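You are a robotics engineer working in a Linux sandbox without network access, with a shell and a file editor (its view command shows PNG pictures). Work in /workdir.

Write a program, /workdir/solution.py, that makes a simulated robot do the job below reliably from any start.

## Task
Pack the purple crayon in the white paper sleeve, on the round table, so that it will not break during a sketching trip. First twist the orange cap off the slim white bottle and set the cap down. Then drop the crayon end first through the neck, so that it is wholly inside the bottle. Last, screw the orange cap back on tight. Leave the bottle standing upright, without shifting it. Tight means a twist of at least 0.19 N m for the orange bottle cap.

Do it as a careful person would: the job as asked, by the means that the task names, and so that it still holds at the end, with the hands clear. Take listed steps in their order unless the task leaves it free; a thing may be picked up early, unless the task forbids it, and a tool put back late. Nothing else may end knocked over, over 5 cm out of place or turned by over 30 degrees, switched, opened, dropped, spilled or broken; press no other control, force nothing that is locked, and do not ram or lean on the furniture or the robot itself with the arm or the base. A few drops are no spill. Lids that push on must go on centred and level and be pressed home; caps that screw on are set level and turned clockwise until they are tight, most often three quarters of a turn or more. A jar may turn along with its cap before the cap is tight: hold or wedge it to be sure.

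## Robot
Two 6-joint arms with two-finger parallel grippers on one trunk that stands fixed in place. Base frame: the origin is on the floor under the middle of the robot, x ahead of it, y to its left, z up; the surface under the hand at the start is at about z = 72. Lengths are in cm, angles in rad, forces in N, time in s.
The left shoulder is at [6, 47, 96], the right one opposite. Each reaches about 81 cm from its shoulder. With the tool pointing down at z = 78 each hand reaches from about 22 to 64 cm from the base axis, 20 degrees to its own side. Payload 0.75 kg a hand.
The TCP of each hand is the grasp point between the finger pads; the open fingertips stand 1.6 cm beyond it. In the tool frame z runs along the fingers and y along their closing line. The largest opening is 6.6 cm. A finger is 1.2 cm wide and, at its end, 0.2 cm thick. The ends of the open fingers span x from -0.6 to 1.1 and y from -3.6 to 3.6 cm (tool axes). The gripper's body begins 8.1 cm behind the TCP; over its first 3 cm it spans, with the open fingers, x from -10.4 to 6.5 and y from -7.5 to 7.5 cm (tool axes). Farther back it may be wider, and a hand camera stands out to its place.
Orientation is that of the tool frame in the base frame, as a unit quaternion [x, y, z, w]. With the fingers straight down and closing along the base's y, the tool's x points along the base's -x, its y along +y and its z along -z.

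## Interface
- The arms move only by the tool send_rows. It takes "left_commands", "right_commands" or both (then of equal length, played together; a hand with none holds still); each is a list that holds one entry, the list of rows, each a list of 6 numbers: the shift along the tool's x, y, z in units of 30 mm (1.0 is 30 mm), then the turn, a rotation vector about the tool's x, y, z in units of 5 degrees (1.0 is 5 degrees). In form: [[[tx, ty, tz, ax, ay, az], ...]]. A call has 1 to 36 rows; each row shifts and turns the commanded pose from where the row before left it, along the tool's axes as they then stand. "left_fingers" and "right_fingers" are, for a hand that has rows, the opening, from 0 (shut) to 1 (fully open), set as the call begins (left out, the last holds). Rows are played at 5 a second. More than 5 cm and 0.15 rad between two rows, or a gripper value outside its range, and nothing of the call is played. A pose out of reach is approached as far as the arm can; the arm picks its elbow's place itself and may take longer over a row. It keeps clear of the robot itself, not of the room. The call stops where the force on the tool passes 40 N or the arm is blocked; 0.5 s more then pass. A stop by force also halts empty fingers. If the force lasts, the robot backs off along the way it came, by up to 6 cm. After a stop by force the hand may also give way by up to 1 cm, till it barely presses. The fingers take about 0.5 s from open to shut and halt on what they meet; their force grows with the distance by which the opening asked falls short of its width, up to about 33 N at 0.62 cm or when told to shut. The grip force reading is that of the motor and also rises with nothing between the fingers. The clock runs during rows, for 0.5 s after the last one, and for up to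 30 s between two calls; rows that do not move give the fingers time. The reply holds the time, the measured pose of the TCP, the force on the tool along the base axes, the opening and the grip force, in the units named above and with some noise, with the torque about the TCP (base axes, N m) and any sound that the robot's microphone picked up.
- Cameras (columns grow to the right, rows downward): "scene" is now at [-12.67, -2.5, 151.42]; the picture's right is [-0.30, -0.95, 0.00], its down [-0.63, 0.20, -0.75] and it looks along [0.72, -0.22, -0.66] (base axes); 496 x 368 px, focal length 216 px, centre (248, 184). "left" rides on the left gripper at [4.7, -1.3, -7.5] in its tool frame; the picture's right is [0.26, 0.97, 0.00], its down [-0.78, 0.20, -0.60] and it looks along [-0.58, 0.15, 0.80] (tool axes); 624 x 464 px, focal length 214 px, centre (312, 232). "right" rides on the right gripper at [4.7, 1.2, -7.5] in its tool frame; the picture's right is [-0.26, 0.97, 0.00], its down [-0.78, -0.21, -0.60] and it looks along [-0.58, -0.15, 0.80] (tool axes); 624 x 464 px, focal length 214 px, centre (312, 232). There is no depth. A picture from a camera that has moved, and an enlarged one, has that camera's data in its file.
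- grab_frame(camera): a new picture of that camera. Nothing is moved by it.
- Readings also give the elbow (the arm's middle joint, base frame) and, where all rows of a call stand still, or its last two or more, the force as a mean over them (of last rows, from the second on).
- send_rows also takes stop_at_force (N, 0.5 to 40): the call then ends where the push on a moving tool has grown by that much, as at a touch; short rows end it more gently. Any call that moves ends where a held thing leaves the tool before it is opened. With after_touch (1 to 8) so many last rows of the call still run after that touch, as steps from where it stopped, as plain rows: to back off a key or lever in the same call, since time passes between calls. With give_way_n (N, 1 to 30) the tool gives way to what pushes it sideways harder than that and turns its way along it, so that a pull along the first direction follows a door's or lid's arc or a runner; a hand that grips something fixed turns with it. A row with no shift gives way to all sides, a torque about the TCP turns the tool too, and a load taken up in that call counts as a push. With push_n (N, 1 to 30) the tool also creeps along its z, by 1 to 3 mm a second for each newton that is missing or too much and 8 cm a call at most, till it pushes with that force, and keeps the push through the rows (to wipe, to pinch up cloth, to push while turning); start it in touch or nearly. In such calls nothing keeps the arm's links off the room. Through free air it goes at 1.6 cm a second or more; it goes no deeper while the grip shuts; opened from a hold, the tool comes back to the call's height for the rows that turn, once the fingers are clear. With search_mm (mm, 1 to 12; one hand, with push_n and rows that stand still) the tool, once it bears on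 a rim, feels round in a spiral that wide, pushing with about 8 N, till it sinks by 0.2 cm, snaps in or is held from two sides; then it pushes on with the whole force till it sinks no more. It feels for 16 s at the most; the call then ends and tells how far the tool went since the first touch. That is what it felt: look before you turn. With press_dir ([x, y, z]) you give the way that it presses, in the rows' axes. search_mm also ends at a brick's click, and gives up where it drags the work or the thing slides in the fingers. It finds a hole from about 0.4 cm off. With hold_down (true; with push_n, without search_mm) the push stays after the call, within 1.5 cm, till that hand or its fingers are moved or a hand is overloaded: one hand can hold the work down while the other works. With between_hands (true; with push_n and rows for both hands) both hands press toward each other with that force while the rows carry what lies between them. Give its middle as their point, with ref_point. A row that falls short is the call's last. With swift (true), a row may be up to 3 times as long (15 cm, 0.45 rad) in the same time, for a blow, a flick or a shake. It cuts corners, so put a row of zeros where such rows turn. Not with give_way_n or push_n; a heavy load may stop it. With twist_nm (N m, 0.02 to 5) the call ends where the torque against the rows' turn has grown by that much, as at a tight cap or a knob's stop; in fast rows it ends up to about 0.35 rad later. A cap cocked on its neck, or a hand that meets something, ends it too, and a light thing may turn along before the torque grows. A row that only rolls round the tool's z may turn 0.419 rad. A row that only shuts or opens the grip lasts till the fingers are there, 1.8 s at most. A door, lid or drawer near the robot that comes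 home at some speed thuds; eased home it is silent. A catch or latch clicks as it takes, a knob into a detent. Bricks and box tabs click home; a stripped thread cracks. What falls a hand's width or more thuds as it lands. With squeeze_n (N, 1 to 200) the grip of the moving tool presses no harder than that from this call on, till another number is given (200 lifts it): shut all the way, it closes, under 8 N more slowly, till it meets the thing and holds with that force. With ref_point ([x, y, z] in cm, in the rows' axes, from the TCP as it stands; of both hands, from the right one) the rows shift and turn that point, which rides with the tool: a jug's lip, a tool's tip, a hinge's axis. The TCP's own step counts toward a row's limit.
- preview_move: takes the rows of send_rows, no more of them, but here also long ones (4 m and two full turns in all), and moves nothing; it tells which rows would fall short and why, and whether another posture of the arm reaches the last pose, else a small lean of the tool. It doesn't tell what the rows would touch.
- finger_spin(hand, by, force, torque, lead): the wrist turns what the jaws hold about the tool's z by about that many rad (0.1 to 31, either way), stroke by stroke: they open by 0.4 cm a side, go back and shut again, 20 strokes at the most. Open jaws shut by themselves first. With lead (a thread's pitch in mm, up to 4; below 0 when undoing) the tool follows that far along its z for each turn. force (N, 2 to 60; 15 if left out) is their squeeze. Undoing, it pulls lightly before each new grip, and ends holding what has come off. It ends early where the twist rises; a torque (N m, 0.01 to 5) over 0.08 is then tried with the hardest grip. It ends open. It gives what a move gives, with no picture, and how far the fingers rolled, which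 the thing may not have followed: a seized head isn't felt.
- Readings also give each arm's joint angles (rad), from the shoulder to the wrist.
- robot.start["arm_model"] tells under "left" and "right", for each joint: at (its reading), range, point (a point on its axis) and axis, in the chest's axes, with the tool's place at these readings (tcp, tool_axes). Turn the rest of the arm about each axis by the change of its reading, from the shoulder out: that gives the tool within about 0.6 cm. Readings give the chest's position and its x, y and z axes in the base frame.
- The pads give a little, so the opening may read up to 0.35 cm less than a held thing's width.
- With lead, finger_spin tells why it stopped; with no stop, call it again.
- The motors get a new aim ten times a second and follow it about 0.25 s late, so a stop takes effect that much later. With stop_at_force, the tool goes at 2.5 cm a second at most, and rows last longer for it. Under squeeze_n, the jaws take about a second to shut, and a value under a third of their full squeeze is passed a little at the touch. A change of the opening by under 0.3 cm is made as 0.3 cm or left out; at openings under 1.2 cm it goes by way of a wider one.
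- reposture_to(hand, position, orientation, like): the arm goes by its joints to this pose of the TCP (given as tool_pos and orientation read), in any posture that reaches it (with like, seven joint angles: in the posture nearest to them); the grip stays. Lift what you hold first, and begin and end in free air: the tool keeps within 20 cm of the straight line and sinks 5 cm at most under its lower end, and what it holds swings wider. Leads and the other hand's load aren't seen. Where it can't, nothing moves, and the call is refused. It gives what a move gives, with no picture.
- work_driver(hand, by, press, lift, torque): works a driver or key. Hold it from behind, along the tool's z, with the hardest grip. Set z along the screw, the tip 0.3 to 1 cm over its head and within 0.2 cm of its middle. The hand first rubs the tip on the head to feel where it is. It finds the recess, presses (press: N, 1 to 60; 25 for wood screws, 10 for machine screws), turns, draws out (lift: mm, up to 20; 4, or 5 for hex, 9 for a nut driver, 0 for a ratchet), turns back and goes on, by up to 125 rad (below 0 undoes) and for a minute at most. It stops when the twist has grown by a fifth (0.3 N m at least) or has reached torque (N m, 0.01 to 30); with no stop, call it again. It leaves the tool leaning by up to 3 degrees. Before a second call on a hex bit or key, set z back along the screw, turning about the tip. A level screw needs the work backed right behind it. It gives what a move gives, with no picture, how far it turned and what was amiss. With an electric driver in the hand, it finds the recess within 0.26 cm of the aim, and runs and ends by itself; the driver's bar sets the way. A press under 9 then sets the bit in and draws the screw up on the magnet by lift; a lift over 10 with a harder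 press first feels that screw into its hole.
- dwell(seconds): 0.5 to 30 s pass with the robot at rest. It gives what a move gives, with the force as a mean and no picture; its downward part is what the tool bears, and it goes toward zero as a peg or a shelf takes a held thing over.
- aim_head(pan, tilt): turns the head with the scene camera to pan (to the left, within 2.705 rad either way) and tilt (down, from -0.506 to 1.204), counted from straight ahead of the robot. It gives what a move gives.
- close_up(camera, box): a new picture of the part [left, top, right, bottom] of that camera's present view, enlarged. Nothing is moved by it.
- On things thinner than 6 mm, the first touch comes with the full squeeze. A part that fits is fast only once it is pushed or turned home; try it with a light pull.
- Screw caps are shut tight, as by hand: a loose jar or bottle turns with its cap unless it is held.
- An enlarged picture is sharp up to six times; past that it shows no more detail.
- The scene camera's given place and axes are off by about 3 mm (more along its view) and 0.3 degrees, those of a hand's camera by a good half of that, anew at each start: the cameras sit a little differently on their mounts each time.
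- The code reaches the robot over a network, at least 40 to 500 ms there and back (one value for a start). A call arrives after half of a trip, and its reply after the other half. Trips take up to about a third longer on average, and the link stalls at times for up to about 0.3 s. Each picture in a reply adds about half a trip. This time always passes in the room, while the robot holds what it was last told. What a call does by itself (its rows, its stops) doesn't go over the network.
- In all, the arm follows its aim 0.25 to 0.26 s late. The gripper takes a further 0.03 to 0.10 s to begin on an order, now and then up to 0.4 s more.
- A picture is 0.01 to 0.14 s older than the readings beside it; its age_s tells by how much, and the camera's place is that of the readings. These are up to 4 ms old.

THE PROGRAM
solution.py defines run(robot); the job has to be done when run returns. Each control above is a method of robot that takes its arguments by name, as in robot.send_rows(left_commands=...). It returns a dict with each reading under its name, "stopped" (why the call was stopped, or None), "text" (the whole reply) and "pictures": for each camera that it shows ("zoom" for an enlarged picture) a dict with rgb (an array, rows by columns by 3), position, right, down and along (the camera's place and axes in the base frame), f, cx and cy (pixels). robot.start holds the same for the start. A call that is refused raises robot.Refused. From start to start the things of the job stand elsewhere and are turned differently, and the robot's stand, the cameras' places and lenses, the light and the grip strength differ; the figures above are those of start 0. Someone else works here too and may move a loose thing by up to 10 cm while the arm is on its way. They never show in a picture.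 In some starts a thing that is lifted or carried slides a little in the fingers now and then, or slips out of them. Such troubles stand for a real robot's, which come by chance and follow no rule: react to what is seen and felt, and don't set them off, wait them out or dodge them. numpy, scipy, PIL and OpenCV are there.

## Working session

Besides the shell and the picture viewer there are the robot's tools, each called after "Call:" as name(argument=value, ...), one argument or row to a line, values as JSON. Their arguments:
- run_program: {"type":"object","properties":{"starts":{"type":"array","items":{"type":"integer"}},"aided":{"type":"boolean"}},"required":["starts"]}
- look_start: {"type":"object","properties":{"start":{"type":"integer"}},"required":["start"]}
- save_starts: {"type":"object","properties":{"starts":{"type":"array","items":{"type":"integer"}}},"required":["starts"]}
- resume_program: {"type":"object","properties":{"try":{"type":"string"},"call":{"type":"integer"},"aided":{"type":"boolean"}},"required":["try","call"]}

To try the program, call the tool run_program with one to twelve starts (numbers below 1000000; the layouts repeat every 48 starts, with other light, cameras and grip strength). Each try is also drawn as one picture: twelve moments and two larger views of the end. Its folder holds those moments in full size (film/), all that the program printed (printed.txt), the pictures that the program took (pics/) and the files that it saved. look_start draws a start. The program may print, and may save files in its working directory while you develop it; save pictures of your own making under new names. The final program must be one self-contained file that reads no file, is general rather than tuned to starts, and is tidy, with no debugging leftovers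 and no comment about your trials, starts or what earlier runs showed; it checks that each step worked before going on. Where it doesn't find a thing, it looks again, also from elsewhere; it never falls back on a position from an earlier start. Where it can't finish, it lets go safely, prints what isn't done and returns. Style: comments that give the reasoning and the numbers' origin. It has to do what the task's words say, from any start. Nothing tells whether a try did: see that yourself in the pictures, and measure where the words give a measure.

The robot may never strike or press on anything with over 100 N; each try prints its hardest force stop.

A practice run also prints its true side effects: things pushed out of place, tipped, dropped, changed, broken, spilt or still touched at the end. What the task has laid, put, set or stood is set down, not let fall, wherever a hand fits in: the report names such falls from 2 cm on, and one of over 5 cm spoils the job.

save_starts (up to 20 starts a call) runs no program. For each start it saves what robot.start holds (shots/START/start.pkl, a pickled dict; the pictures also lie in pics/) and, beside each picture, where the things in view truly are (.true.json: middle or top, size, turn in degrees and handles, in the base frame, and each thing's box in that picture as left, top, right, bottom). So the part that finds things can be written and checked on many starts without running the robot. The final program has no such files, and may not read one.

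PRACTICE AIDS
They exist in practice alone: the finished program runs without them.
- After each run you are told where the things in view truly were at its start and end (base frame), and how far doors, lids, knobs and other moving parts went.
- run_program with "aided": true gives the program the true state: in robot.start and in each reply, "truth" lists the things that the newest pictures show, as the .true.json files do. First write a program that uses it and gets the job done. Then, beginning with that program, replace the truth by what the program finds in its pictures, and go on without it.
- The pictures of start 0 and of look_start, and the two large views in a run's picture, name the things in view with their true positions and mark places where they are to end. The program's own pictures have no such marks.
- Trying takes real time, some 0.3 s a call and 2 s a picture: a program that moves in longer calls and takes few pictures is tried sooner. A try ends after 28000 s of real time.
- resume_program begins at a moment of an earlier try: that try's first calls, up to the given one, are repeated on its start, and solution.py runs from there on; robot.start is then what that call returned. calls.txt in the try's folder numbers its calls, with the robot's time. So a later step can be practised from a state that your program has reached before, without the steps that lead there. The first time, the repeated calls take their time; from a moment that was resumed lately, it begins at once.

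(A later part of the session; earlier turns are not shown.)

```bash
cd /workdir; cat > lay.py <<'E'
import json,pickle,sys,glob,os
import numpy as np
for s in sorted(int(d) for d in os.listdir('shots')):
    th={}
    for c in ('scene','left','right'):
        for t in json.load(open(f'shots/{s}/pics/000_{c}.true.json'))['things']:
            th.setdefault(t['name'],t); 
    b=np.array(th['empty varnish bottle']['centre'][:2]); c=np.array(th['crayon']['centre'][:2])
    R=np.array([6,-47]);L=np.array([6,47])
    n=np.linalg.norm
    oth=[(round(n(np.array(t['centre'][:2])-b)),round(n(np.array(t['centre'][:2])-c)),k) for k,t in th.items() if k not in('empty varnish bottle','crayon','orange bottle cap')]
    print(s,'bottle',b,'dR %.1f dL %.1f'%(n(b-R),n(b-L)),'crayon',c,th['crayon']['yaw'],'dR %.1f dL %.1f'%(n(c-R),n(c-L)),'b-c %.1f'%n(b-c),th.get('white bottle cap',{}).get('centre'),min(oth) if oth else '')
E
python3 lay.py
```

```text
0 bottle [ 54.2 -12.2] dR 59.4 dL 76.3 crayon [39.4  1.5] 23.0 dR 58.9 dL 56.4 b-c 20.2 [30.0, -40.0, 73.1] (37, 43, 'white bottle cap')
1 bottle [ 38.5 -16.3] dR 44.7 dL 71.2 crayon [ 53.  -12.5] -70.0 dR 58.3 dL 75.8 b-c 15.0 [33.5, -43.6, 73.1] (28, 37, 'white bottle cap')
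2 bottle [ 41.4 -22.6] dR 43.0 dL 78.1 crayon [36.6 10.5] 81.0 dR 65.1 dL 47.6 b-c 33.4 [30.0, -40.0, 73.1] (21, 51, 'white bottle cap')
3 bottle [ 58.6 -25.4] dR 56.9 dL 89.5 crayon [49.1  6.8] -151.0 dR 68.9 dL 58.9 b-c 33.6 [33.5, -43.6, 73.1] (31, 53, 'white bottle cap')
4 bottle [ 38.8 -19.6] dR 42.7 dL 74.2 crayon [40.7  4.8] -97.0 dR 62.3 dL 54.6 b-c 24.5 None (33, 22, 'narrow white paintbrush')
5 bottle [36.3 -7.4] dR 49.9 dL 62.3 crayon [49.4  8.6] -103.0 dR 70.5 dL 57.9 b-c 20.7 [30.0, -40.0, 73.1] (32, 13, 'narrow white paintbrush')
6 bottle [55.2 -7.2] dR 63.3 dL 73.2 crayon [52.  -0.9] 68.0 dR 65.1 dL 66.4 b-c 7.1 [30.0, -40.0, 73.1] (41, 45, 'white bottle cap')
7 bottle [ 53.1 -13.8] dR 57.6 dL 76.9 crayon [ 42.  -12.4] -130.0 dR 49.9 dL 69.5 b-c 11.2 [26.4, -43.6, 73.1] (21, 28, 'black round paintbrush')
8 bottle [ 53.5 -15.4] dR 57.1 dL 78.4 crayon [45.2 15.4] -115.0 dR 73.7 dL 50.4 b-c 31.9 [30.0, -40.0, 73.1] (28, 18, 'narrow white paintbrush')
9 bottle [ 39.  -15.7] dR 45.5 dL 70.9 crayon [31.5  7.2] -150.0 dR 59.9 dL 47.3 b-c 24.1 None (35, 31, 'narrow white paintbrush')
10 bottle [ 36.7 -15.6] dR 43.9 dL 69.7 crayon [49.6  2.8] -30.0 dR 66.2 dL 62.1 b-c 22.5 [30.0, -47.1, 73.1] (32, 13, 'narrow white paintbrush')
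11 bottle [42.6 -4.4] dR 56.2 dL 63.1 crayon [41.4  9. ] -36.0 dR 66.3 dL 51.9 b-c 13.5 [30.0, -40.0, 73.1] (25, 21, 'narrow white paintbrush')
12 bottle [37.6 -6.2] dR 51.6 dL 61.9 crayon [51.1 -4.6] -75.0 dR 61.9 dL 68.5 b-c 13.6 [30.0, -40.0, 73.1] (35, 41, 'white bottle cap')
13 bottle [ 41.5 -10.8] dR 50.7 dL 67.8 crayon [48.8  3. ] -17.0 dR 65.8 dL 61.4 b-c 15.6 None 
14 bottle [ 46.6 -23.1] dR 47.1 dL 81.0 crayon [42.9 -9.3] -17.0 dR 52.8 dL 67.3 b-c 14.3 [30.0, -40.0, 73.1] (24, 33, 'white bottle cap')
15 bottle [43.6  7.9] dR 66.5 dL 54.2 crayon [35.6 19.9] 107.0 dR 73.2 dL 40.1 b-c 14.4 [54.5, -12.1, 73.1] (23, 37, 'white bottle cap')
16 bottle [ 47.  -26.9] dR 45.7 dL 84.5 crayon [40.4  5.2] -135.0 dR 62.5 dL 54.1 b-c 32.8 [26.4, -43.6, 73.1] (23, 56, 'tube cap')
17 bottle [ 44.5 -10.5] dR 53.1 dL 69.2 crayon [32.9 -6.2] -58.0 dR 48.9 dL 59.6 b-c 12.4 [26.4, -43.6, 73.1] (23, 29, 'narrow white paintbrush')
18 bottle [ 56.4 -24.7] dR 55.1 dL 87.6 crayon [50.2  5.9] 136.0 dR 68.9 dL 60.4 b-c 31.2 None 
19 bottle [ 36.3 -16. ] dR 43.3 dL 69.9 crayon [45.2  4. ] -52.0 dR 64.3 dL 58.2 b-c 21.9 [33.5, -43.6, 73.1] (28, 49, 'white bottle cap')
20 bottle [55.9 -9.8] dR 62.2 dL 75.6 crayon [36.1 -5.4] -148.0 dR 51.3 dL 60.4 b-c 20.3 [33.5, -43.6, 73.1] (41, 38, 'white bottle cap')
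21 bottle [ 47.9 -16.8] dR 51.6 dL 76.3 crayon [56.6 -4.6] -154.0 dR 66.0 dL 72.3 b-c 15.0 [30.0, -40.0, 73.1] (29, 44, 'white bottle cap')
22 bottle [ 33.7 -10.5] dR 45.8 dL 63.8 crayon [43.7 -0.8] 30.0 dR 59.6 dL 60.9 b-c 13.9 [30.0, -40.0, 73.1] (30, 42, 'white bottle cap')
23 bottle [ 56.6 -12.5] dR 61.2 dL 78.1 crayon [38.1  7.1] -179.0 dR 62.9 dL 51.2 b-c 27.0 [30.0, -40.0, 73.1] (38, 48, 'white bottle cap')
24 bottle [ 43.7 -20.8] dR 45.9 dL 77.6 crayon [42.6 10.4] 154.0 dR 68.1 dL 51.8 b-c 31.2 [30.0, -40.0, 73.1] (24, 52, 'white bottle cap')
25 bottle [ 40.7 -22.3] dR 42.6 dL 77.5 crayon [44.1 -4. ] 51.0 dR 57.5 dL 63.7 b-c 18.6 None (43, 26, 'wide orange flat paintbrush')
26 bottle [ 50.2 -17. ] dR 53.4 dL 77.8 crayon [ 36.4 -11. ] 130.0 dR 47.1 dL 65.5 b-c 15.0 [30.0, -47.1, 73.1] (24, 30, 'narrow white paintbrush')
27 bottle [ 49.4 -19.2] dR 51.5 dL 79.2 crayon [52.5  5.3] -77.0 dR 70.0 dL 62.5 b-c 24.7 [30.0, -40.0, 73.1] (28, 51, 'white bottle cap')
28 bottle [ 34.9 -19.3] dR 40.0 dL 72.3 crayon [31.7 -5. ] 64.0 dR 49.2 dL 58.0 b-c 14.7 [30.0, -40.0, 73.1] (21, 35, 'white bottle cap')
29 bottle [ 34.2 -18. ] dR 40.5 dL 70.9 crayon [28.9 -3.2] 75.0 dR 49.4 dL 55.2 b-c 15.7 None (35, 32, 'narrow white paintbrush')
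30 bottle [ 61.1 -18.5] dR 62.0 dL 85.6 crayon [42.9 10.1] -142.0 dR 68.0 dL 52.2 b-c 33.9 [33.5, -43.6, 73.1] (37, 55, 'white bottle cap')
31 bottle [52.4 -3.6] dR 63.5 dL 68.7 crayon [30.6  8.4] 43.0 dR 60.6 dL 45.8 b-c 24.9 [30.0, -40.0, 73.1] (43, 48, 'white bottle cap')
32 bottle [44.1 -3.5] dR 57.8 dL 63.3 crayon [37.6 -6.8] -48.0 dR 51.1 dL 62.4 b-c 7.3 [30.0, -40.0, 73.1] (23, 30, 'narrow white paintbrush')
33 bottle [50.4 -1.1] dR 63.9 dL 65.5 crayon [40.5  9.3] -130.0 dR 66.0 dL 51.1 b-c 14.4 None (17, 22, 'narrow white paintbrush')
```

```bash
mkdir -p /workdir/dev; cd /workdir; cat > dev/base.py <<'E'
import numpy as np, cv2, pickle, time
from scipy.spatial.transform import Rotation as Rot
norm=np.linalg.norm
def unit(v): v=np.asarray(v,float); return v/norm(v)
def frame(z,x):
    z=unit(z); x=unit(np.asarray(x,float)-z*np.dot(x,z)); return np.column_stack([x,np.cross(z,x),z])
SH={'left':np.array([6,47,96.]),'right':np.array([6,-47,96.])}
class Dev:
    def __init__(s,robot):
        s.r=robot; s.last=robot.start; s.log=[]
        s.cmd={h:s.pose(h) for h in SH}
    def pose(s,h):
        return np.array(s.last[h+'_tool_pos']),Rot.from_quat(s.last[h+'_orientation']).as_matrix()
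    def call(s,name,tag='',show=True,**k):
        t=time.time()
        try: r=getattr(s.r,name)(**k)
        except s.r.Refused as e:
            print('REFUSED',name,tag,e); return None
        if 'left_tool_pos' in r: s.last=r
        s.log.append((name,tag,{a:b for a,b in k.items()},{a:(b if a!='pictures' else {c:dict(d) for c,d in b.items()}) for a,b in r.items()}))
        if show: print('==',len(s.log),name,tag,'%.1fs'%(time.time()-t),'t',r.get('time_s'),'stopped',r.get('stopped'),list(r.get('pictures',{})))
        return r
    def rows(s,p0,R0,p1,R1,step=2.5,ang=0.12,n=None):
        w=Rot.from_matrix(R0.T@R1).as_rotvec()
        n=n or int(max(1,np.ceil(norm(p1-p0)/step),np.ceil(norm(w)/ang)))
        out=[];R=R0
        for i in range(n):
            out.append([float(v) for v in np.r_[R.T@(p1-p0)/n/3,np.degrees(w/n)/5]])
            R=R@Rot.from_rotvec(w/n).as_matrix()
        return out
    def move(s,h,p,R=None,tag='',fingers=None,step=2.5,ang=0.12,pad=0,**k):
        p0,R0=s.cmd[h]; p=np.array(p,float); R=R0 if R is None else R
        rows=s.rows(p0,R0,p,R,step,ang)+[[0.]*6]*pad
        while rows:
            kw={h+'_commands':[rows[:36]]}; rows=rows[36:]
            if fingers is not None: kw[h+'_fingers']=fingers
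            r=s.call('send_rows',tag,**kw,**k)
        s.cmd[h]=(p,R); s.state(h); return r
    def state(s,h):
        p,R=s.pose(h); c,C=s.cmd[h]; l=s.last
        print('   ',h,'pos',p,'err',(p-c).round(2),'rot',np.degrees(Rot.from_matrix(R@C.T).as_rotvec()).round(1),'F',l[h+'_contact_force'],'M',l[h+'_moment'],'w',l[h+'_grip_width'],l[h+'_grip_force'],'q',l[h+'_joint angles'])
    def zoom(s,cam,pic,pt,half,tag=''):
        d=np.array(pt)-pic['position']; z=d@pic['along']
        u=pic['cx']+pic['f']*(d@pic['right'])/z; v=pic['cy']+pic['f']*(d@pic['down'])/z
        H,W=pic['rgb'].shape[:2]; hv=half*H/W
        u=np.clip(u,half,W-half); v=np.clip(v,hv,H-hv)
        return s.call('close_up',tag,camera=cam,box=[int(u-half),int(v-hv),int(u+half),int(v+hv)])
    def grab(s,cam,tag=''): return s.call('grab_frame',tag,camera=cam)['pictures'][cam]
    def save(s): pickle.dump(s.log,open('log.pkl','wb'))
def truth(r):
    t=r['truth']
    if isinstance(t,dict) and 'things' in t: t=t['things']
    return {x['name']:x for x in t}
E
cat > dev/e1.py <<'E'
def run(robot):
    d=Dev(robot)
    try:
        print(robot.start['truth'])
        T=truth(robot.start); b=np.array(T['empty varnish bottle']['centre']); c=np.array(T['crayon']['centre'])
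        sc=robot.start['pictures']['scene']
        r=d.zoom('scene',sc,b,40,'bottle'); print(r['text']); print({k:v for k,v in r['pictures']['zoom'].items() if k!='rgb'},r['pictures']['zoom']['rgb'].shape)
        d.zoom('scene',sc,c,40,'crayon')
        d.zoom('scene',sc,d.pose('right')[0]+[0,0,10],60,'hand')
        for i in range(2):
            r=d.move('right',d.cmd['right'][0],tag='still')
        print(r['text'])
        u=unit((b-SH['right'])*[1,1,0]); R=frame([0,0,-1],-u)
        d.move('right',[b[0],b[1],97],R,'above')
        p=d.grab('right'); d.zoom('right',p,[b[0],b[1],82],80)
        d.move('right',[b[0],b[1],97],R,'above')
        d.move('right',[b[0],b[1],92],R,'above')
        p=d.grab('right'); d.zoom('right',p,[b[0],b[1],82],80)
        v=unit((b-SH['left'])*[1,1,0]); a=np.radians(10); z=v*np.cos(a)-np.array([0,0,1])*np.sin(a); Rl=frame(z,[0,0,-1])
        d.move('left',np.r_[b[:2],96]-v*22,Rl,'pre')
        d.move('left',np.r_[b[:2],83]-v*10,Rl,'pre2')
        p=d.grab('left'); d.zoom('left',p,[b[0],b[1],82],100)
        p=d.grab('scene'); d.zoom('scene',p,d.pose('left')[0],60)
    finally: d.save()
E
cat dev/base.py dev/e1.py > solution.py
```

```text
(no output)
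```

Call:
run_program(
  starts=[13],
  aided=true,
)

```text
start 13: the program ran to its end; ended at 20 s after 18 calls; force stops 0; side effects: none; picture: runs/003_start13/film.png
truly, at the start (base frame, cm): empty varnish bottle middle [41.5, -10.8, 79.5], turned -142.0 degrees; crayon middle [48.8, 3.0, 72.4], turned -17.0 degrees; orange bottle cap middle [41.5, -10.8, 86.6], turned -142.0 degrees
truly, at the end (base frame, cm): empty varnish bottle middle [41.5, -10.8, 79.5], turned -142.0 degrees; crayon middle [48.8, 3.0, 72.4], turned -17.0 degrees; orange bottle cap middle [41.5, -10.8, 86.6], turned -142.0 degrees; narrow white paintbrush middle [65.7, 7.6, 79.2], turned -157.0 degrees; black round paintbrush middle [70.6, 4.9, 84.4], turned -153.0 degrees; wide white paintbrush middle [68.7, 7.6, 79.3], turned -138.0 degrees; fine round paintbrush middle [70.8, 6.0, 83.2], turned -130.0 degrees; capped round paintbrush middle [71.9, 6.4, 85.7], turned -147.0 degrees; brown round paintbrush middle [71.2, 6.4, 82.8], turned -130.0 degrees; red brush pot middle [66.7, 9.0, 77.0], turned -135.0 degrees; dark putty eraser middle [72.5, -6.4, 72.9]; orange round paintbrush middle [72.1, 8.5, 84.0], turned -142.0 degrees; medium flat paintbrush middle [70.7, 11.4, 82.1], turned -99.0 degrees; small dark flat paintbrush middle [70.0, 12.4, 81.7], turned -114.0 degrees; linseed oil bottle middle [76.3, -16.3, 79.1], turned -170.0 degrees; wide orange flat paintbrush middle [69.0, 14.6, 83.9], turned -107.0 degrees
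2] w 6.6 0.1 q [0.855, -0.024, 0.0, 1.311, 0.0, 1.866, 0.853]
time_s: 3.9
left_tool_pos: [28.55, 5.32, 108.79]
left_orientation: [0.001, 1.0, 0.006, -0.003]
left_contact_force: [2.1, -3.5, 2.7]
left_mean force: [1.9, -3.34, 2.96]
left_moment: [0.16, 0.16, -0.05]
left_grip_width: 6.6
left_grip_force: 0.0
left_joint angles: [1.075, 0.475, 0.0, 0.799, 0.002, 1.881, 1.073]
left_elbow: [14.99, 30.32, 120.0]
right_tool_pos: [28.19, -21.51, 114.58]
right_orientation: [0.0, 1.0, -0.004, -0.003]
right_contact_force: [3.1, 2.8, 4.9]
right_mean force: [3.08, 3.07, 4.87]
right_moment: [-0.2, 0.21, 0.02]
right_grip_width: 6.6
right_grip_force: 0.1
right_joint angles: [0.855, -0.024, 0.0, 1.311, 0.0, 1.866, 0.853]
right_elbow: [9.4, -43.11, 126.09]
right joints allow a turn about the tool's z of: [2.094, -3.84]
chest position: [0.01, 0.02, 95.99]
chest axes: [[1.0, 0.0, 0.0], [0.0, 1.0, 0.0], [0.0, 0.0, 1.0]]
head pan, tilt: [-0.251, 0.787]
== 6 send_rows above 1.6s t 6.8 stopped None []
    right pos [ 41.03 -10.98  97.22] err [-0.47 -0.18  0.22] rot [-0.2  0.4 -0.3] F [-15.2, -14.6, -4.6] M [-0.39, 0.17, -0.02] w 6.6 0.0 q [0.798, 0.536, 0.0, 1.087, 0.003, 1.527, 0.005]
== 7 grab_frame  1.0s t None stopped None ['right']
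== 8 close_up  0.8s t None stopped None ['zoom']
== 9 send_rows above 0.7s t 9.0 stopped None []
    right pos [ 41.13 -10.96  97.22] err [-0.37 -0.16  0.22] rot [-0.   0.4 -0.3] F [-14.2, -13.4, -4.2] M [-0.29, 0.17, -0.03] w 6.6 0.1 q [0.798, 0.539, 0.0, 1.082, 0.003, 1.527, 0.005]
== 10 send_rows above 0.7s t 10.3 stopped None []
    right pos [ 41.42 -10.67  92.69] err [-0.08  0.13  0.69] rot [ 0.4 -0.2 -0.2] F [2.8, 3.5, 6.4] M [-0.3, 0.11, 0.0] w 6.6 0.0 q [0.798, 0.564, 0.0, 1.19, 0.003, 1.377, 0.003]
== 11 grab_frame  0.8s t None stopped None ['right']
== 12 close_up  0.7s t None stopped None ['zoom']
== 13 send_rows pre 2.4s t 15.6 stopped None []
    left pos [29.54  7.47 97.57] err [-0.45 -0.48  1.57] rot [2.1 4.4 3.7] F [0.3, -3.6, 8.7] M [0.32, 0.31, 0.02] w 6.6 0.1 q [1.086, 0.058, 0.0, 2.395, -2.941, 0.641, 3.054]
== 14 send_rows pre2 1.0s t 17.1 stopped None []
    left pos [31.15  4.98 92.85] err [-5.12  7.26  9.85] rot [3.6 4.3 4.3] F [-6.9, 9.1, 5.9] M [0.35, 0.31, 0.04] w 6.6 0.1 q [1.084, 0.265, 0.0, 2.306, -2.951, 0.735, 3.063]
== 15 grab_frame  0.9s t None stopped None ['left']
== 16 close_up  1.0s t None stopped None ['zoom']
== 17 grab_frame  0.7s t None stopped None ['scene']
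== 18 close_up  0.6s t None stopped None ['zoom']
```

```bash
cd /workdir; ls -R runs/003_start13; cut -c1-1200 runs/003_start13/printed.txt | head -60; cat runs/003_start13/calls.txt | cut -c1-200; python3 -c "
import pickle,glob
l=pickle.load(open(glob.glob('runs/003_start13/**/log.pkl',recursive=True)[0],'rb'))
print(l[12][3]['text']); print(l[13][3]['text'])
"
```

```text
runs/003_start13:
calls.txt
film
film.png
log.pkl
pics
printed.txt
solution.py

runs/003_start13/film:
00_0s.png
01_0s.png
02_7s.png
03_7s.png
04_7s.png
05_16s.png
06_16s.png
07_19s.png
08_19s.png
09_19s.png
10_20s.png
11_20s.png

runs/003_start13/pics:
000_left.json
000_left.png
000_right.json
000_right.png
000_scene.json
000_scene.png
001_zoom.json
001_zoom.png
002_zoom.json
002_zoom.png
003_zoom.json
003_zoom.png
008_right.json
008_right.png
009_zoom.json
009_zoom.png
012_right.json
012_right.png
013_zoom.json
013_zoom.png
017_left.json
017_left.png
018_zoom.json
018_zoom.png
019_scene.json
019_scene.png
020_zoom.json
020_zoom.png
[{'name': 'empty varnish bottle', 'centre': [41.5, -10.8, 79.5], 'size': [3.0, 3.0, 15.0], 'yaw': -142.0, 'tilt': 0, 'foot_top_z': [72.0, 87.0]}, {'name': 'crayon', 'centre': [48.8, 3.0, 72.4], 'size': [9.2, 0.8, 0.8], 'yaw': -17.0, 'tilt': 0, 'foot_top_z': [72.0, 72.8]}, {'name': 'orange bottle cap', 'centre': [41.5, -10.8, 86.6], 'size': [3.1, 3.1, 2.4], 'yaw': -142.0, 'tilt': 0, 'foot_top_z': [85.4, 87.8]}]
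== 1 close_up bottle 0.6s t None stopped None ['zoom']
6.20 times; it has an f, cx and cy of its own
{'position': array([-12.83,  -2.02, 150.89]), 'right': array([-0.2487, -0.9686,  0.    ]), 'down': array([-0.6864,  0.1763, -0.7055]), 'along': array([ 0.6833, -0.1755, -0.7087]), 'f': 1384.0, 'cx': 328.6, 'cy': 7.3, 'age_s': 0.111} (368, 496, 3)
== 2 close_up crayon 0.5s t None stopped None ['zoom']
== 3 close_up hand 0.8s t None stopped None ['zoom']
== 4 send_rows still 0.5s t 2.7 stopped None []
    right pos [ 28.19 -21.51 114.59] err [ 0.    0.   -0.03] rot [0. 0. 0.] F [3.0, 4.1, 5.6] M [-0.25, 0.19, 0.0] w 6.6 0.1 q [0.855, -0.024, 0.0, 1.311, 0.0, 1.866, 0.853]
== 5 send_rows still 0.5s t 3.9 stopped None []
    right pos [ 28.19 -21.51 114.58] err [ 0.    0.   -0.04] rot [0. 0. 0.] F [3.1, 2.8, 4.9] M [-0.2, 0.21, 0.02] w 6.6 0.1 q [0.855, -0.024, 0.0, 1.311, 0.0, 1.866, 0.853]
time_s: 3.9
left_tool_pos: [28.55, 5.32, 108.79]
left_orientation: [0.001, 1.0, 0.006, -0.003]
left_contact_force: [2.1, -3.5, 2.7]
left_mean force: [1.9, -3.34, 2.96]
left_moment: [0.16, 0.16, -0.05]
left_grip_width: 6.6
left_grip_force: 0.0
left_joint angles: [1.075, 0.475, 0.0, 0.799, 0.002, 1.881, 1.073]
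left_elbow: [14.99, 30.32, 120.0]
right_tool_pos: [28.19, -21.51, 114.58]
right_orientation: [0.0, 1.0, -0.004, -0.003]
right_contact_force: [3.1, 2.8, 4.9]
right_mean force: [3.08, 3.07, 4.87]
right_moment: [-0.2, 0.21, 0.02]
right_grip_width: 6.6
right_grip_force: 0.1
right_joint angles: [0.855, -0.024, 0.0, 1.311, 0.0, 1.866, 0.853]
right_elbow: [9.4, -43.11, 126.09]
right joints allow a turn about the tool's z of: [2.094, -3.84]
chest position: [0.01, 0.02, 95.99]
chest axes: [[1.0, 0.0, 0.0], [0.0, 1.0, 0.0], [0.0, 0.0, 1.0]]
head pan, tilt: [-0.251, 0.787]
== 6 send_rows above 1.6s t 6.8 stopped None []
    right pos [ 41.03 -10.98  97.22] err [-0.47 -0.18  0.22] rot [-0.2  0.4 -0.3] F [-15.2, -14.6, -4.6] M [-0.39, 0.17, -0.02] w 6.6 0.0 q [0.798, 0.536, 0.0, 1.087, 0.003, 1.527, 0.005]
== 7 grab_frame  1.0s t None stopped None ['right']
== 8 close_up  0.8s t None stopped None ['zoom']
== 9 send_rows above 0.7s t 9.0 stopped None []
    right pos [ 41.13 -10.96  97.22] err [-0.37 -0.16  0.22] rot [-0.   0.4 -0.3] F [-14.2, -13.4, -4.2] M [-0.29, 0.17, -0.03] w 6.6 0.1 q [0.798, 0.539, 0.0, 1.082, 0.003, 1.527, 0.005]
== 10 send_rows above 0.7s t 10.3 stopped None []
    right pos [ 41.42 -10.67  92.69] err [-0.08  0.13  0.69] rot [ 0.4 -0.2 -0.2] F [2.8, 3.5, 6.4] M [-0.3, 0.11, 0.0] w 6.6 0.0 q [0.798, 0.564, 0.0, 1.19, 0.003, 1.377, 0.003]
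== 11 grab_frame  0.8s t None stopped None ['right']
== 12 close_up  0.7s t None stopped None ['zoom']
== 13 send_rows pre 2.4s t 15.6 stopped None []
    left pos [29.54  7.47 97.57] err [-0.45 -0.48  1.57] rot [2.1 4.4 3.7] F [0.3, -3.6, 8.7] M [0.32, 0.31, 0.02] w 6.6 0.1 q [1.086, 0.058, 0.0, 2.395, -2.941, 0.641, 3.054]
== 14 send_rows pre2 1.0s t 17.1 stopped None []
    left pos [31.15  4.98 92.85] err [-5.12  7.26  9.85] rot [3.6 4.3 4.3] F [-6.9, 9.1, 5.9] M [0.35, 0.31, 0.04] w 6.6 0.1 q [1.084, 0.265, 0.0, 2.306, -2.951, 0.735, 3.063]
== 15 grab_frame  0.9s t None stopped None ['left']
== 16 close_up  1.0s t None stopped None ['zoom']
== 17 grab_frame  0.7s t None stopped None ['scene']
== 18 close_up  0.6s t None stopped None ['zoom']
1 0.2 s close_up
2 0.8 s close_up
3 1.4 s close_up
4 2.7 s send_rows
5 3.9 s send_rows
6 6.8 s send_rows
7 7.1 s grab_frame
8 7.7 s close_up
9 9.0 s send_rows
10 10.3 s send_rows
11 10.7 s grab_frame
12 11.3 s close_up
13 15.6 s send_rows
14 17.1 s send_rows
15 17.5 s grab_frame
16 18.1 s close_up
17 18.7 s grab_frame
18 19.2 s close_up
time_s: 15.6
left_tool_pos: [29.54, 7.47, 97.57]
left_orientation: [0.35, 0.707, -0.297, 0.538]
left_contact_force: [0.3, -3.6, 8.7]
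left_moment: [0.32, 0.31, 0.02]
left_grip_width: 6.6
left_grip_force: 0.1
left_joint angles: [1.086, 0.058, 0.0, 2.395, -2.941, 0.641, 3.054]
left_elbow: [9.6, 40.2, 125.59]
left hand out of reach, approached as far as the arm can: row 15 (row 15: joint 6 at its end (1 is at the shoulder); short by 1.0 cm and 0.122 rad)
right_tool_pos: [41.4, -10.7, 92.37]
right_orientation: [-0.387, 0.922, 0.002, 0.003]
right_contact_force: [4.7, 3.2, 5.4]
right_moment: [-0.15, 0.33, -0.08]
right_grip_width: 6.6
right_grip_force: 0.1
right_joint angles: [0.798, 0.565, 0.0, 1.199, 0.002, 1.37, 0.0]
right_elbow: [20.81, -31.91, 118.11]
left joints allow a turn about the tool's z of: [6.109, 0.0]
chest position: [0.01, 0.02, 95.99]
chest axes: [[1.0, 0.0, 0.0], [0.0, 1.0, 0.0], [0.0, 0.0, 1.0]]
head pan, tilt: [-0.251, 0.787]
time_s: 17.1
left_tool_pos: [31.15, 4.98, 92.85]
left_orientation: [0.354, 0.712, -0.285, 0.535]
left_contact_force: [-6.9, 9.1, 5.9]
left_moment: [0.35, 0.31, 0.04]
left_grip_width: 6.6
left_grip_force: 0.1
left_joint angles: [1.084, 0.265, 0.0, 2.306, -2.951, 0.735, 3.063]
left_elbow: [12.39, 35.0, 123.4]
left hand out of reach, approached as far as the arm can: row 3 (row 3: joint 6 at its end (1 is at the shoulder); short by 1.2 cm and 0.017 rad)
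right_tool_pos: [41.39, -10.72, 92.31]
right_orientation: [-0.387, 0.922, 0.001, 0.003]
right_contact_force: [4.6, 4.0, 6.2]
right_moment: [-0.18, 0.32, 0.0]
right_grip_width: 6.6
right_grip_force: 0.0
right_joint angles: [0.798, 0.567, 0.0, 1.201, 0.0, 1.368, 0.0]
right_elbow: [20.81, -31.91, 118.11]
left joints allow a turn about the tool's z of: [6.109, 0.0]
chest position: [0.01, 0.02, 95.99]
chest axes: [[1.0, 0.0, 0.0], [0.0, 1.0, 0.0], [0.0, 0.0, 1.0]]
head pan, tilt: [-0.251, 0.787]
```

View /workdir/runs/003_start13/film.png

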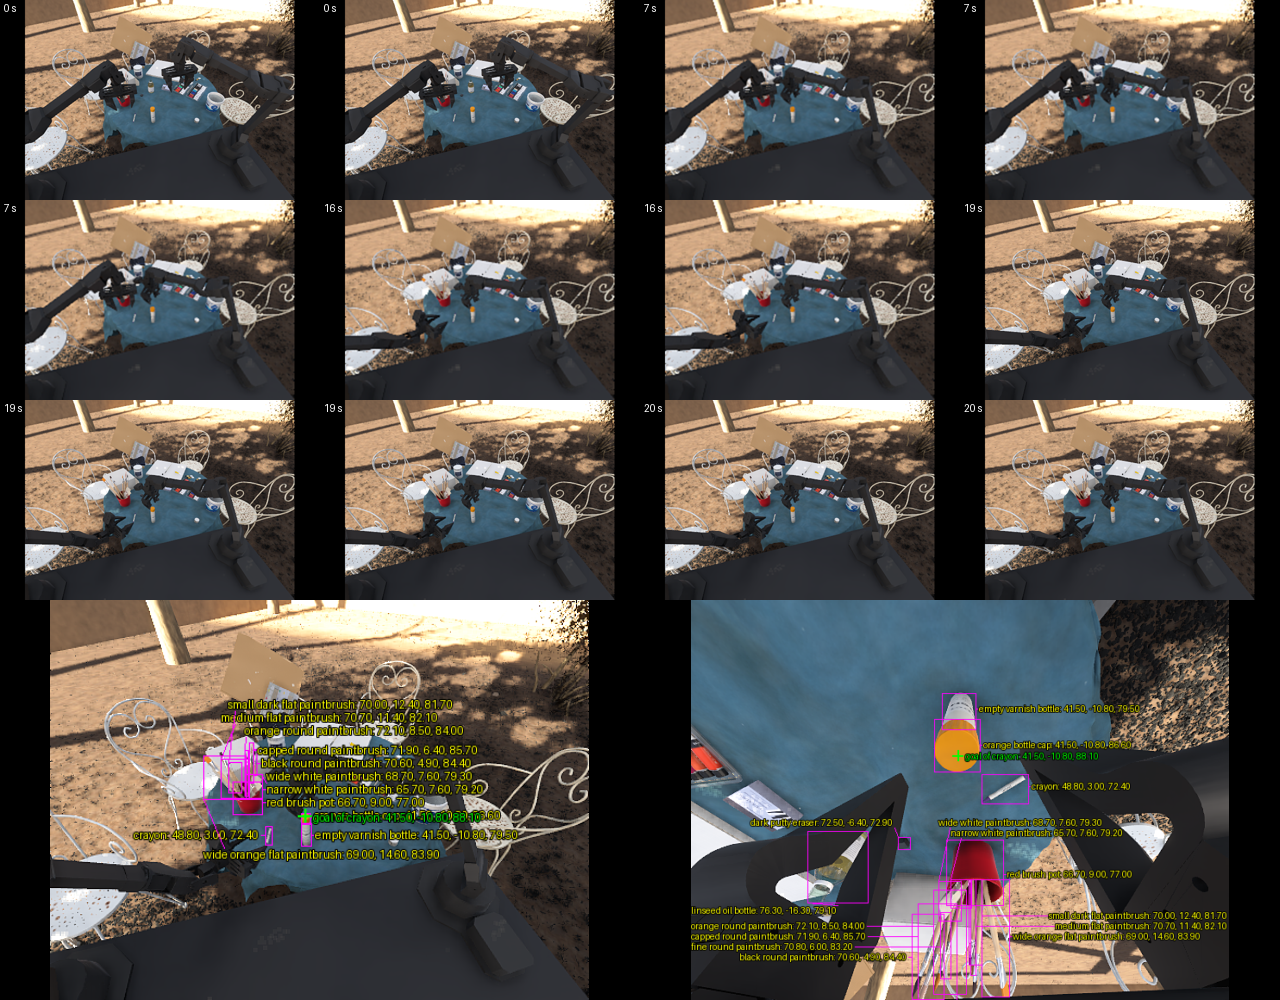

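```bash
cd /workdir; cat > mont.py <<'E'
import sys,cv2,numpy as np
def mont(ims,cols,out='/workdir/m.png',w=624,h=464):
    r=[]
    for im in ims:
        s=min(w/im.shape[1],h/im.shape[0]); t=cv2.resize(im,None,fx=s,fy=s,interpolation=cv2.INTER_AREA if s<1 else cv2.INTER_CUBIC)
        c=np.zeros((h,w,3),np.uint8); c[:t.shape[0],:t.shape[1]]=t[:h,:w]; r.append(c)
    while len(r)%cols: r.append(np.zeros((h,w,3),np.uint8))
    cv2.imwrite(out,np.vstack([np.hstack(r[i:i+cols]) for i in range(0,len(r),cols)]))
if __name__=='__main__':
    ims=[]
    for f in sys.argv[2:]:
        im=cv2.imread(f); cv2.putText(im,f.split('/')[-1],(3,14),0,0.5,(0,255,255),1); ims.append(im)
    mont(ims,int(sys.argv[1]))
E
cd runs/003_start13/pics; python3 ../../../mont.py 3 001_zoom.png 002_zoom.png 003_zoom.png 009_zoom.png 012_right.png 013_zoom.png 017_left.png 018_zoom.png 020_zoom.png
```

```text
(no output)
```

View /workdir/m.png

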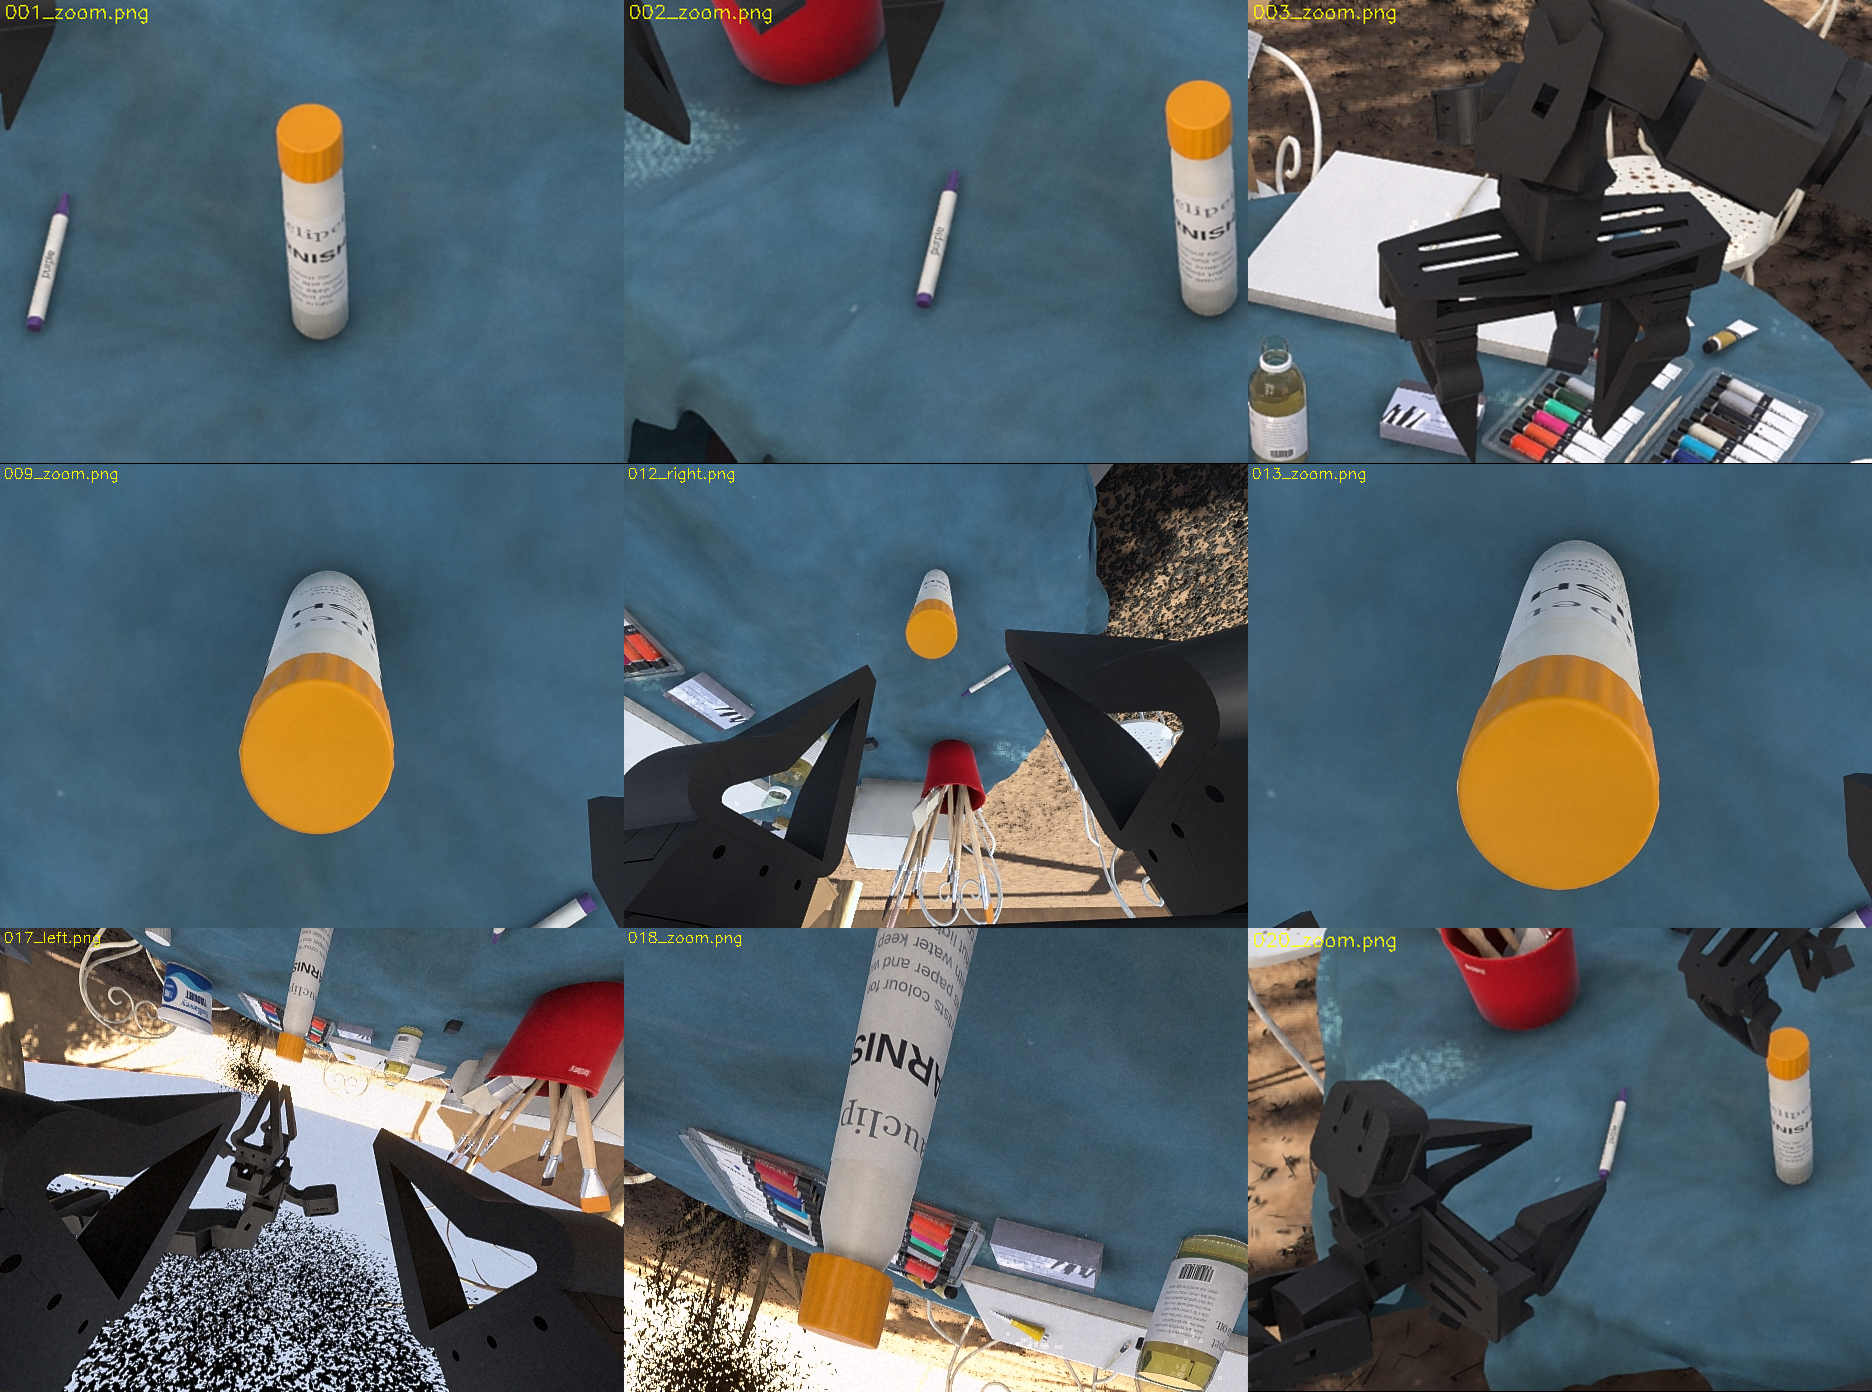

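```bash
cd /workdir; cat > dev/an1.py <<'E'
import pickle,json,numpy as np,cv2,sys
sys.path.insert(0,'/workdir')
from mont import mont
from scipy.optimize import least_squares
from scipy.spatial.transform import Rotation as Rot
def proj(p,X):
    d=np.atleast_2d(X)-p['position']; z=d@p['along']
    return np.c_[p['cx']+p['f']*(d@p['right'])/z,p['cy']+p['f']*(d@p['down'])/z]
def ring(c,r,n=64):
    a=np.linspace(0,2*np.pi,n); return np.c_[c[0]+r*np.cos(a),c[1]+r*np.sin(a),np.full(n,c[2])]
if __name__=='__main__':
    l=pickle.load(open('runs/003_start13/log.pkl','rb'))
    ims=[]
    for name,tag,k,r in l:
        for c,p in r.get('pictures',{}).items():
            im=p['rgb'][:,:,::-1].copy()
            for z,rr in((72,1.5),(85.4,1.55),(87.8,1.55)):
                cv2.polylines(im,[(proj(p,ring([41.5,-10.8,z],rr))*16-8).astype(np.int32)],True,(0,255,0),1,cv2.LINE_AA,4)
            a=np.radians(-17); e=np.array([np.cos(a),np.sin(a),0])*4.6; c=np.array([48.8,3,72.4])
            cv2.polylines(im,[(proj(p,[c-e,c+e])*16-8).astype(np.int32)],True,(0,255,0),1,cv2.LINE_AA,4)
            ims.append(im)
    mont([ims[i] for i in (0,1,3,4,5,6,7,8,10)],3)
E
python3 dev/an1.py
```

```text
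(no output)
```

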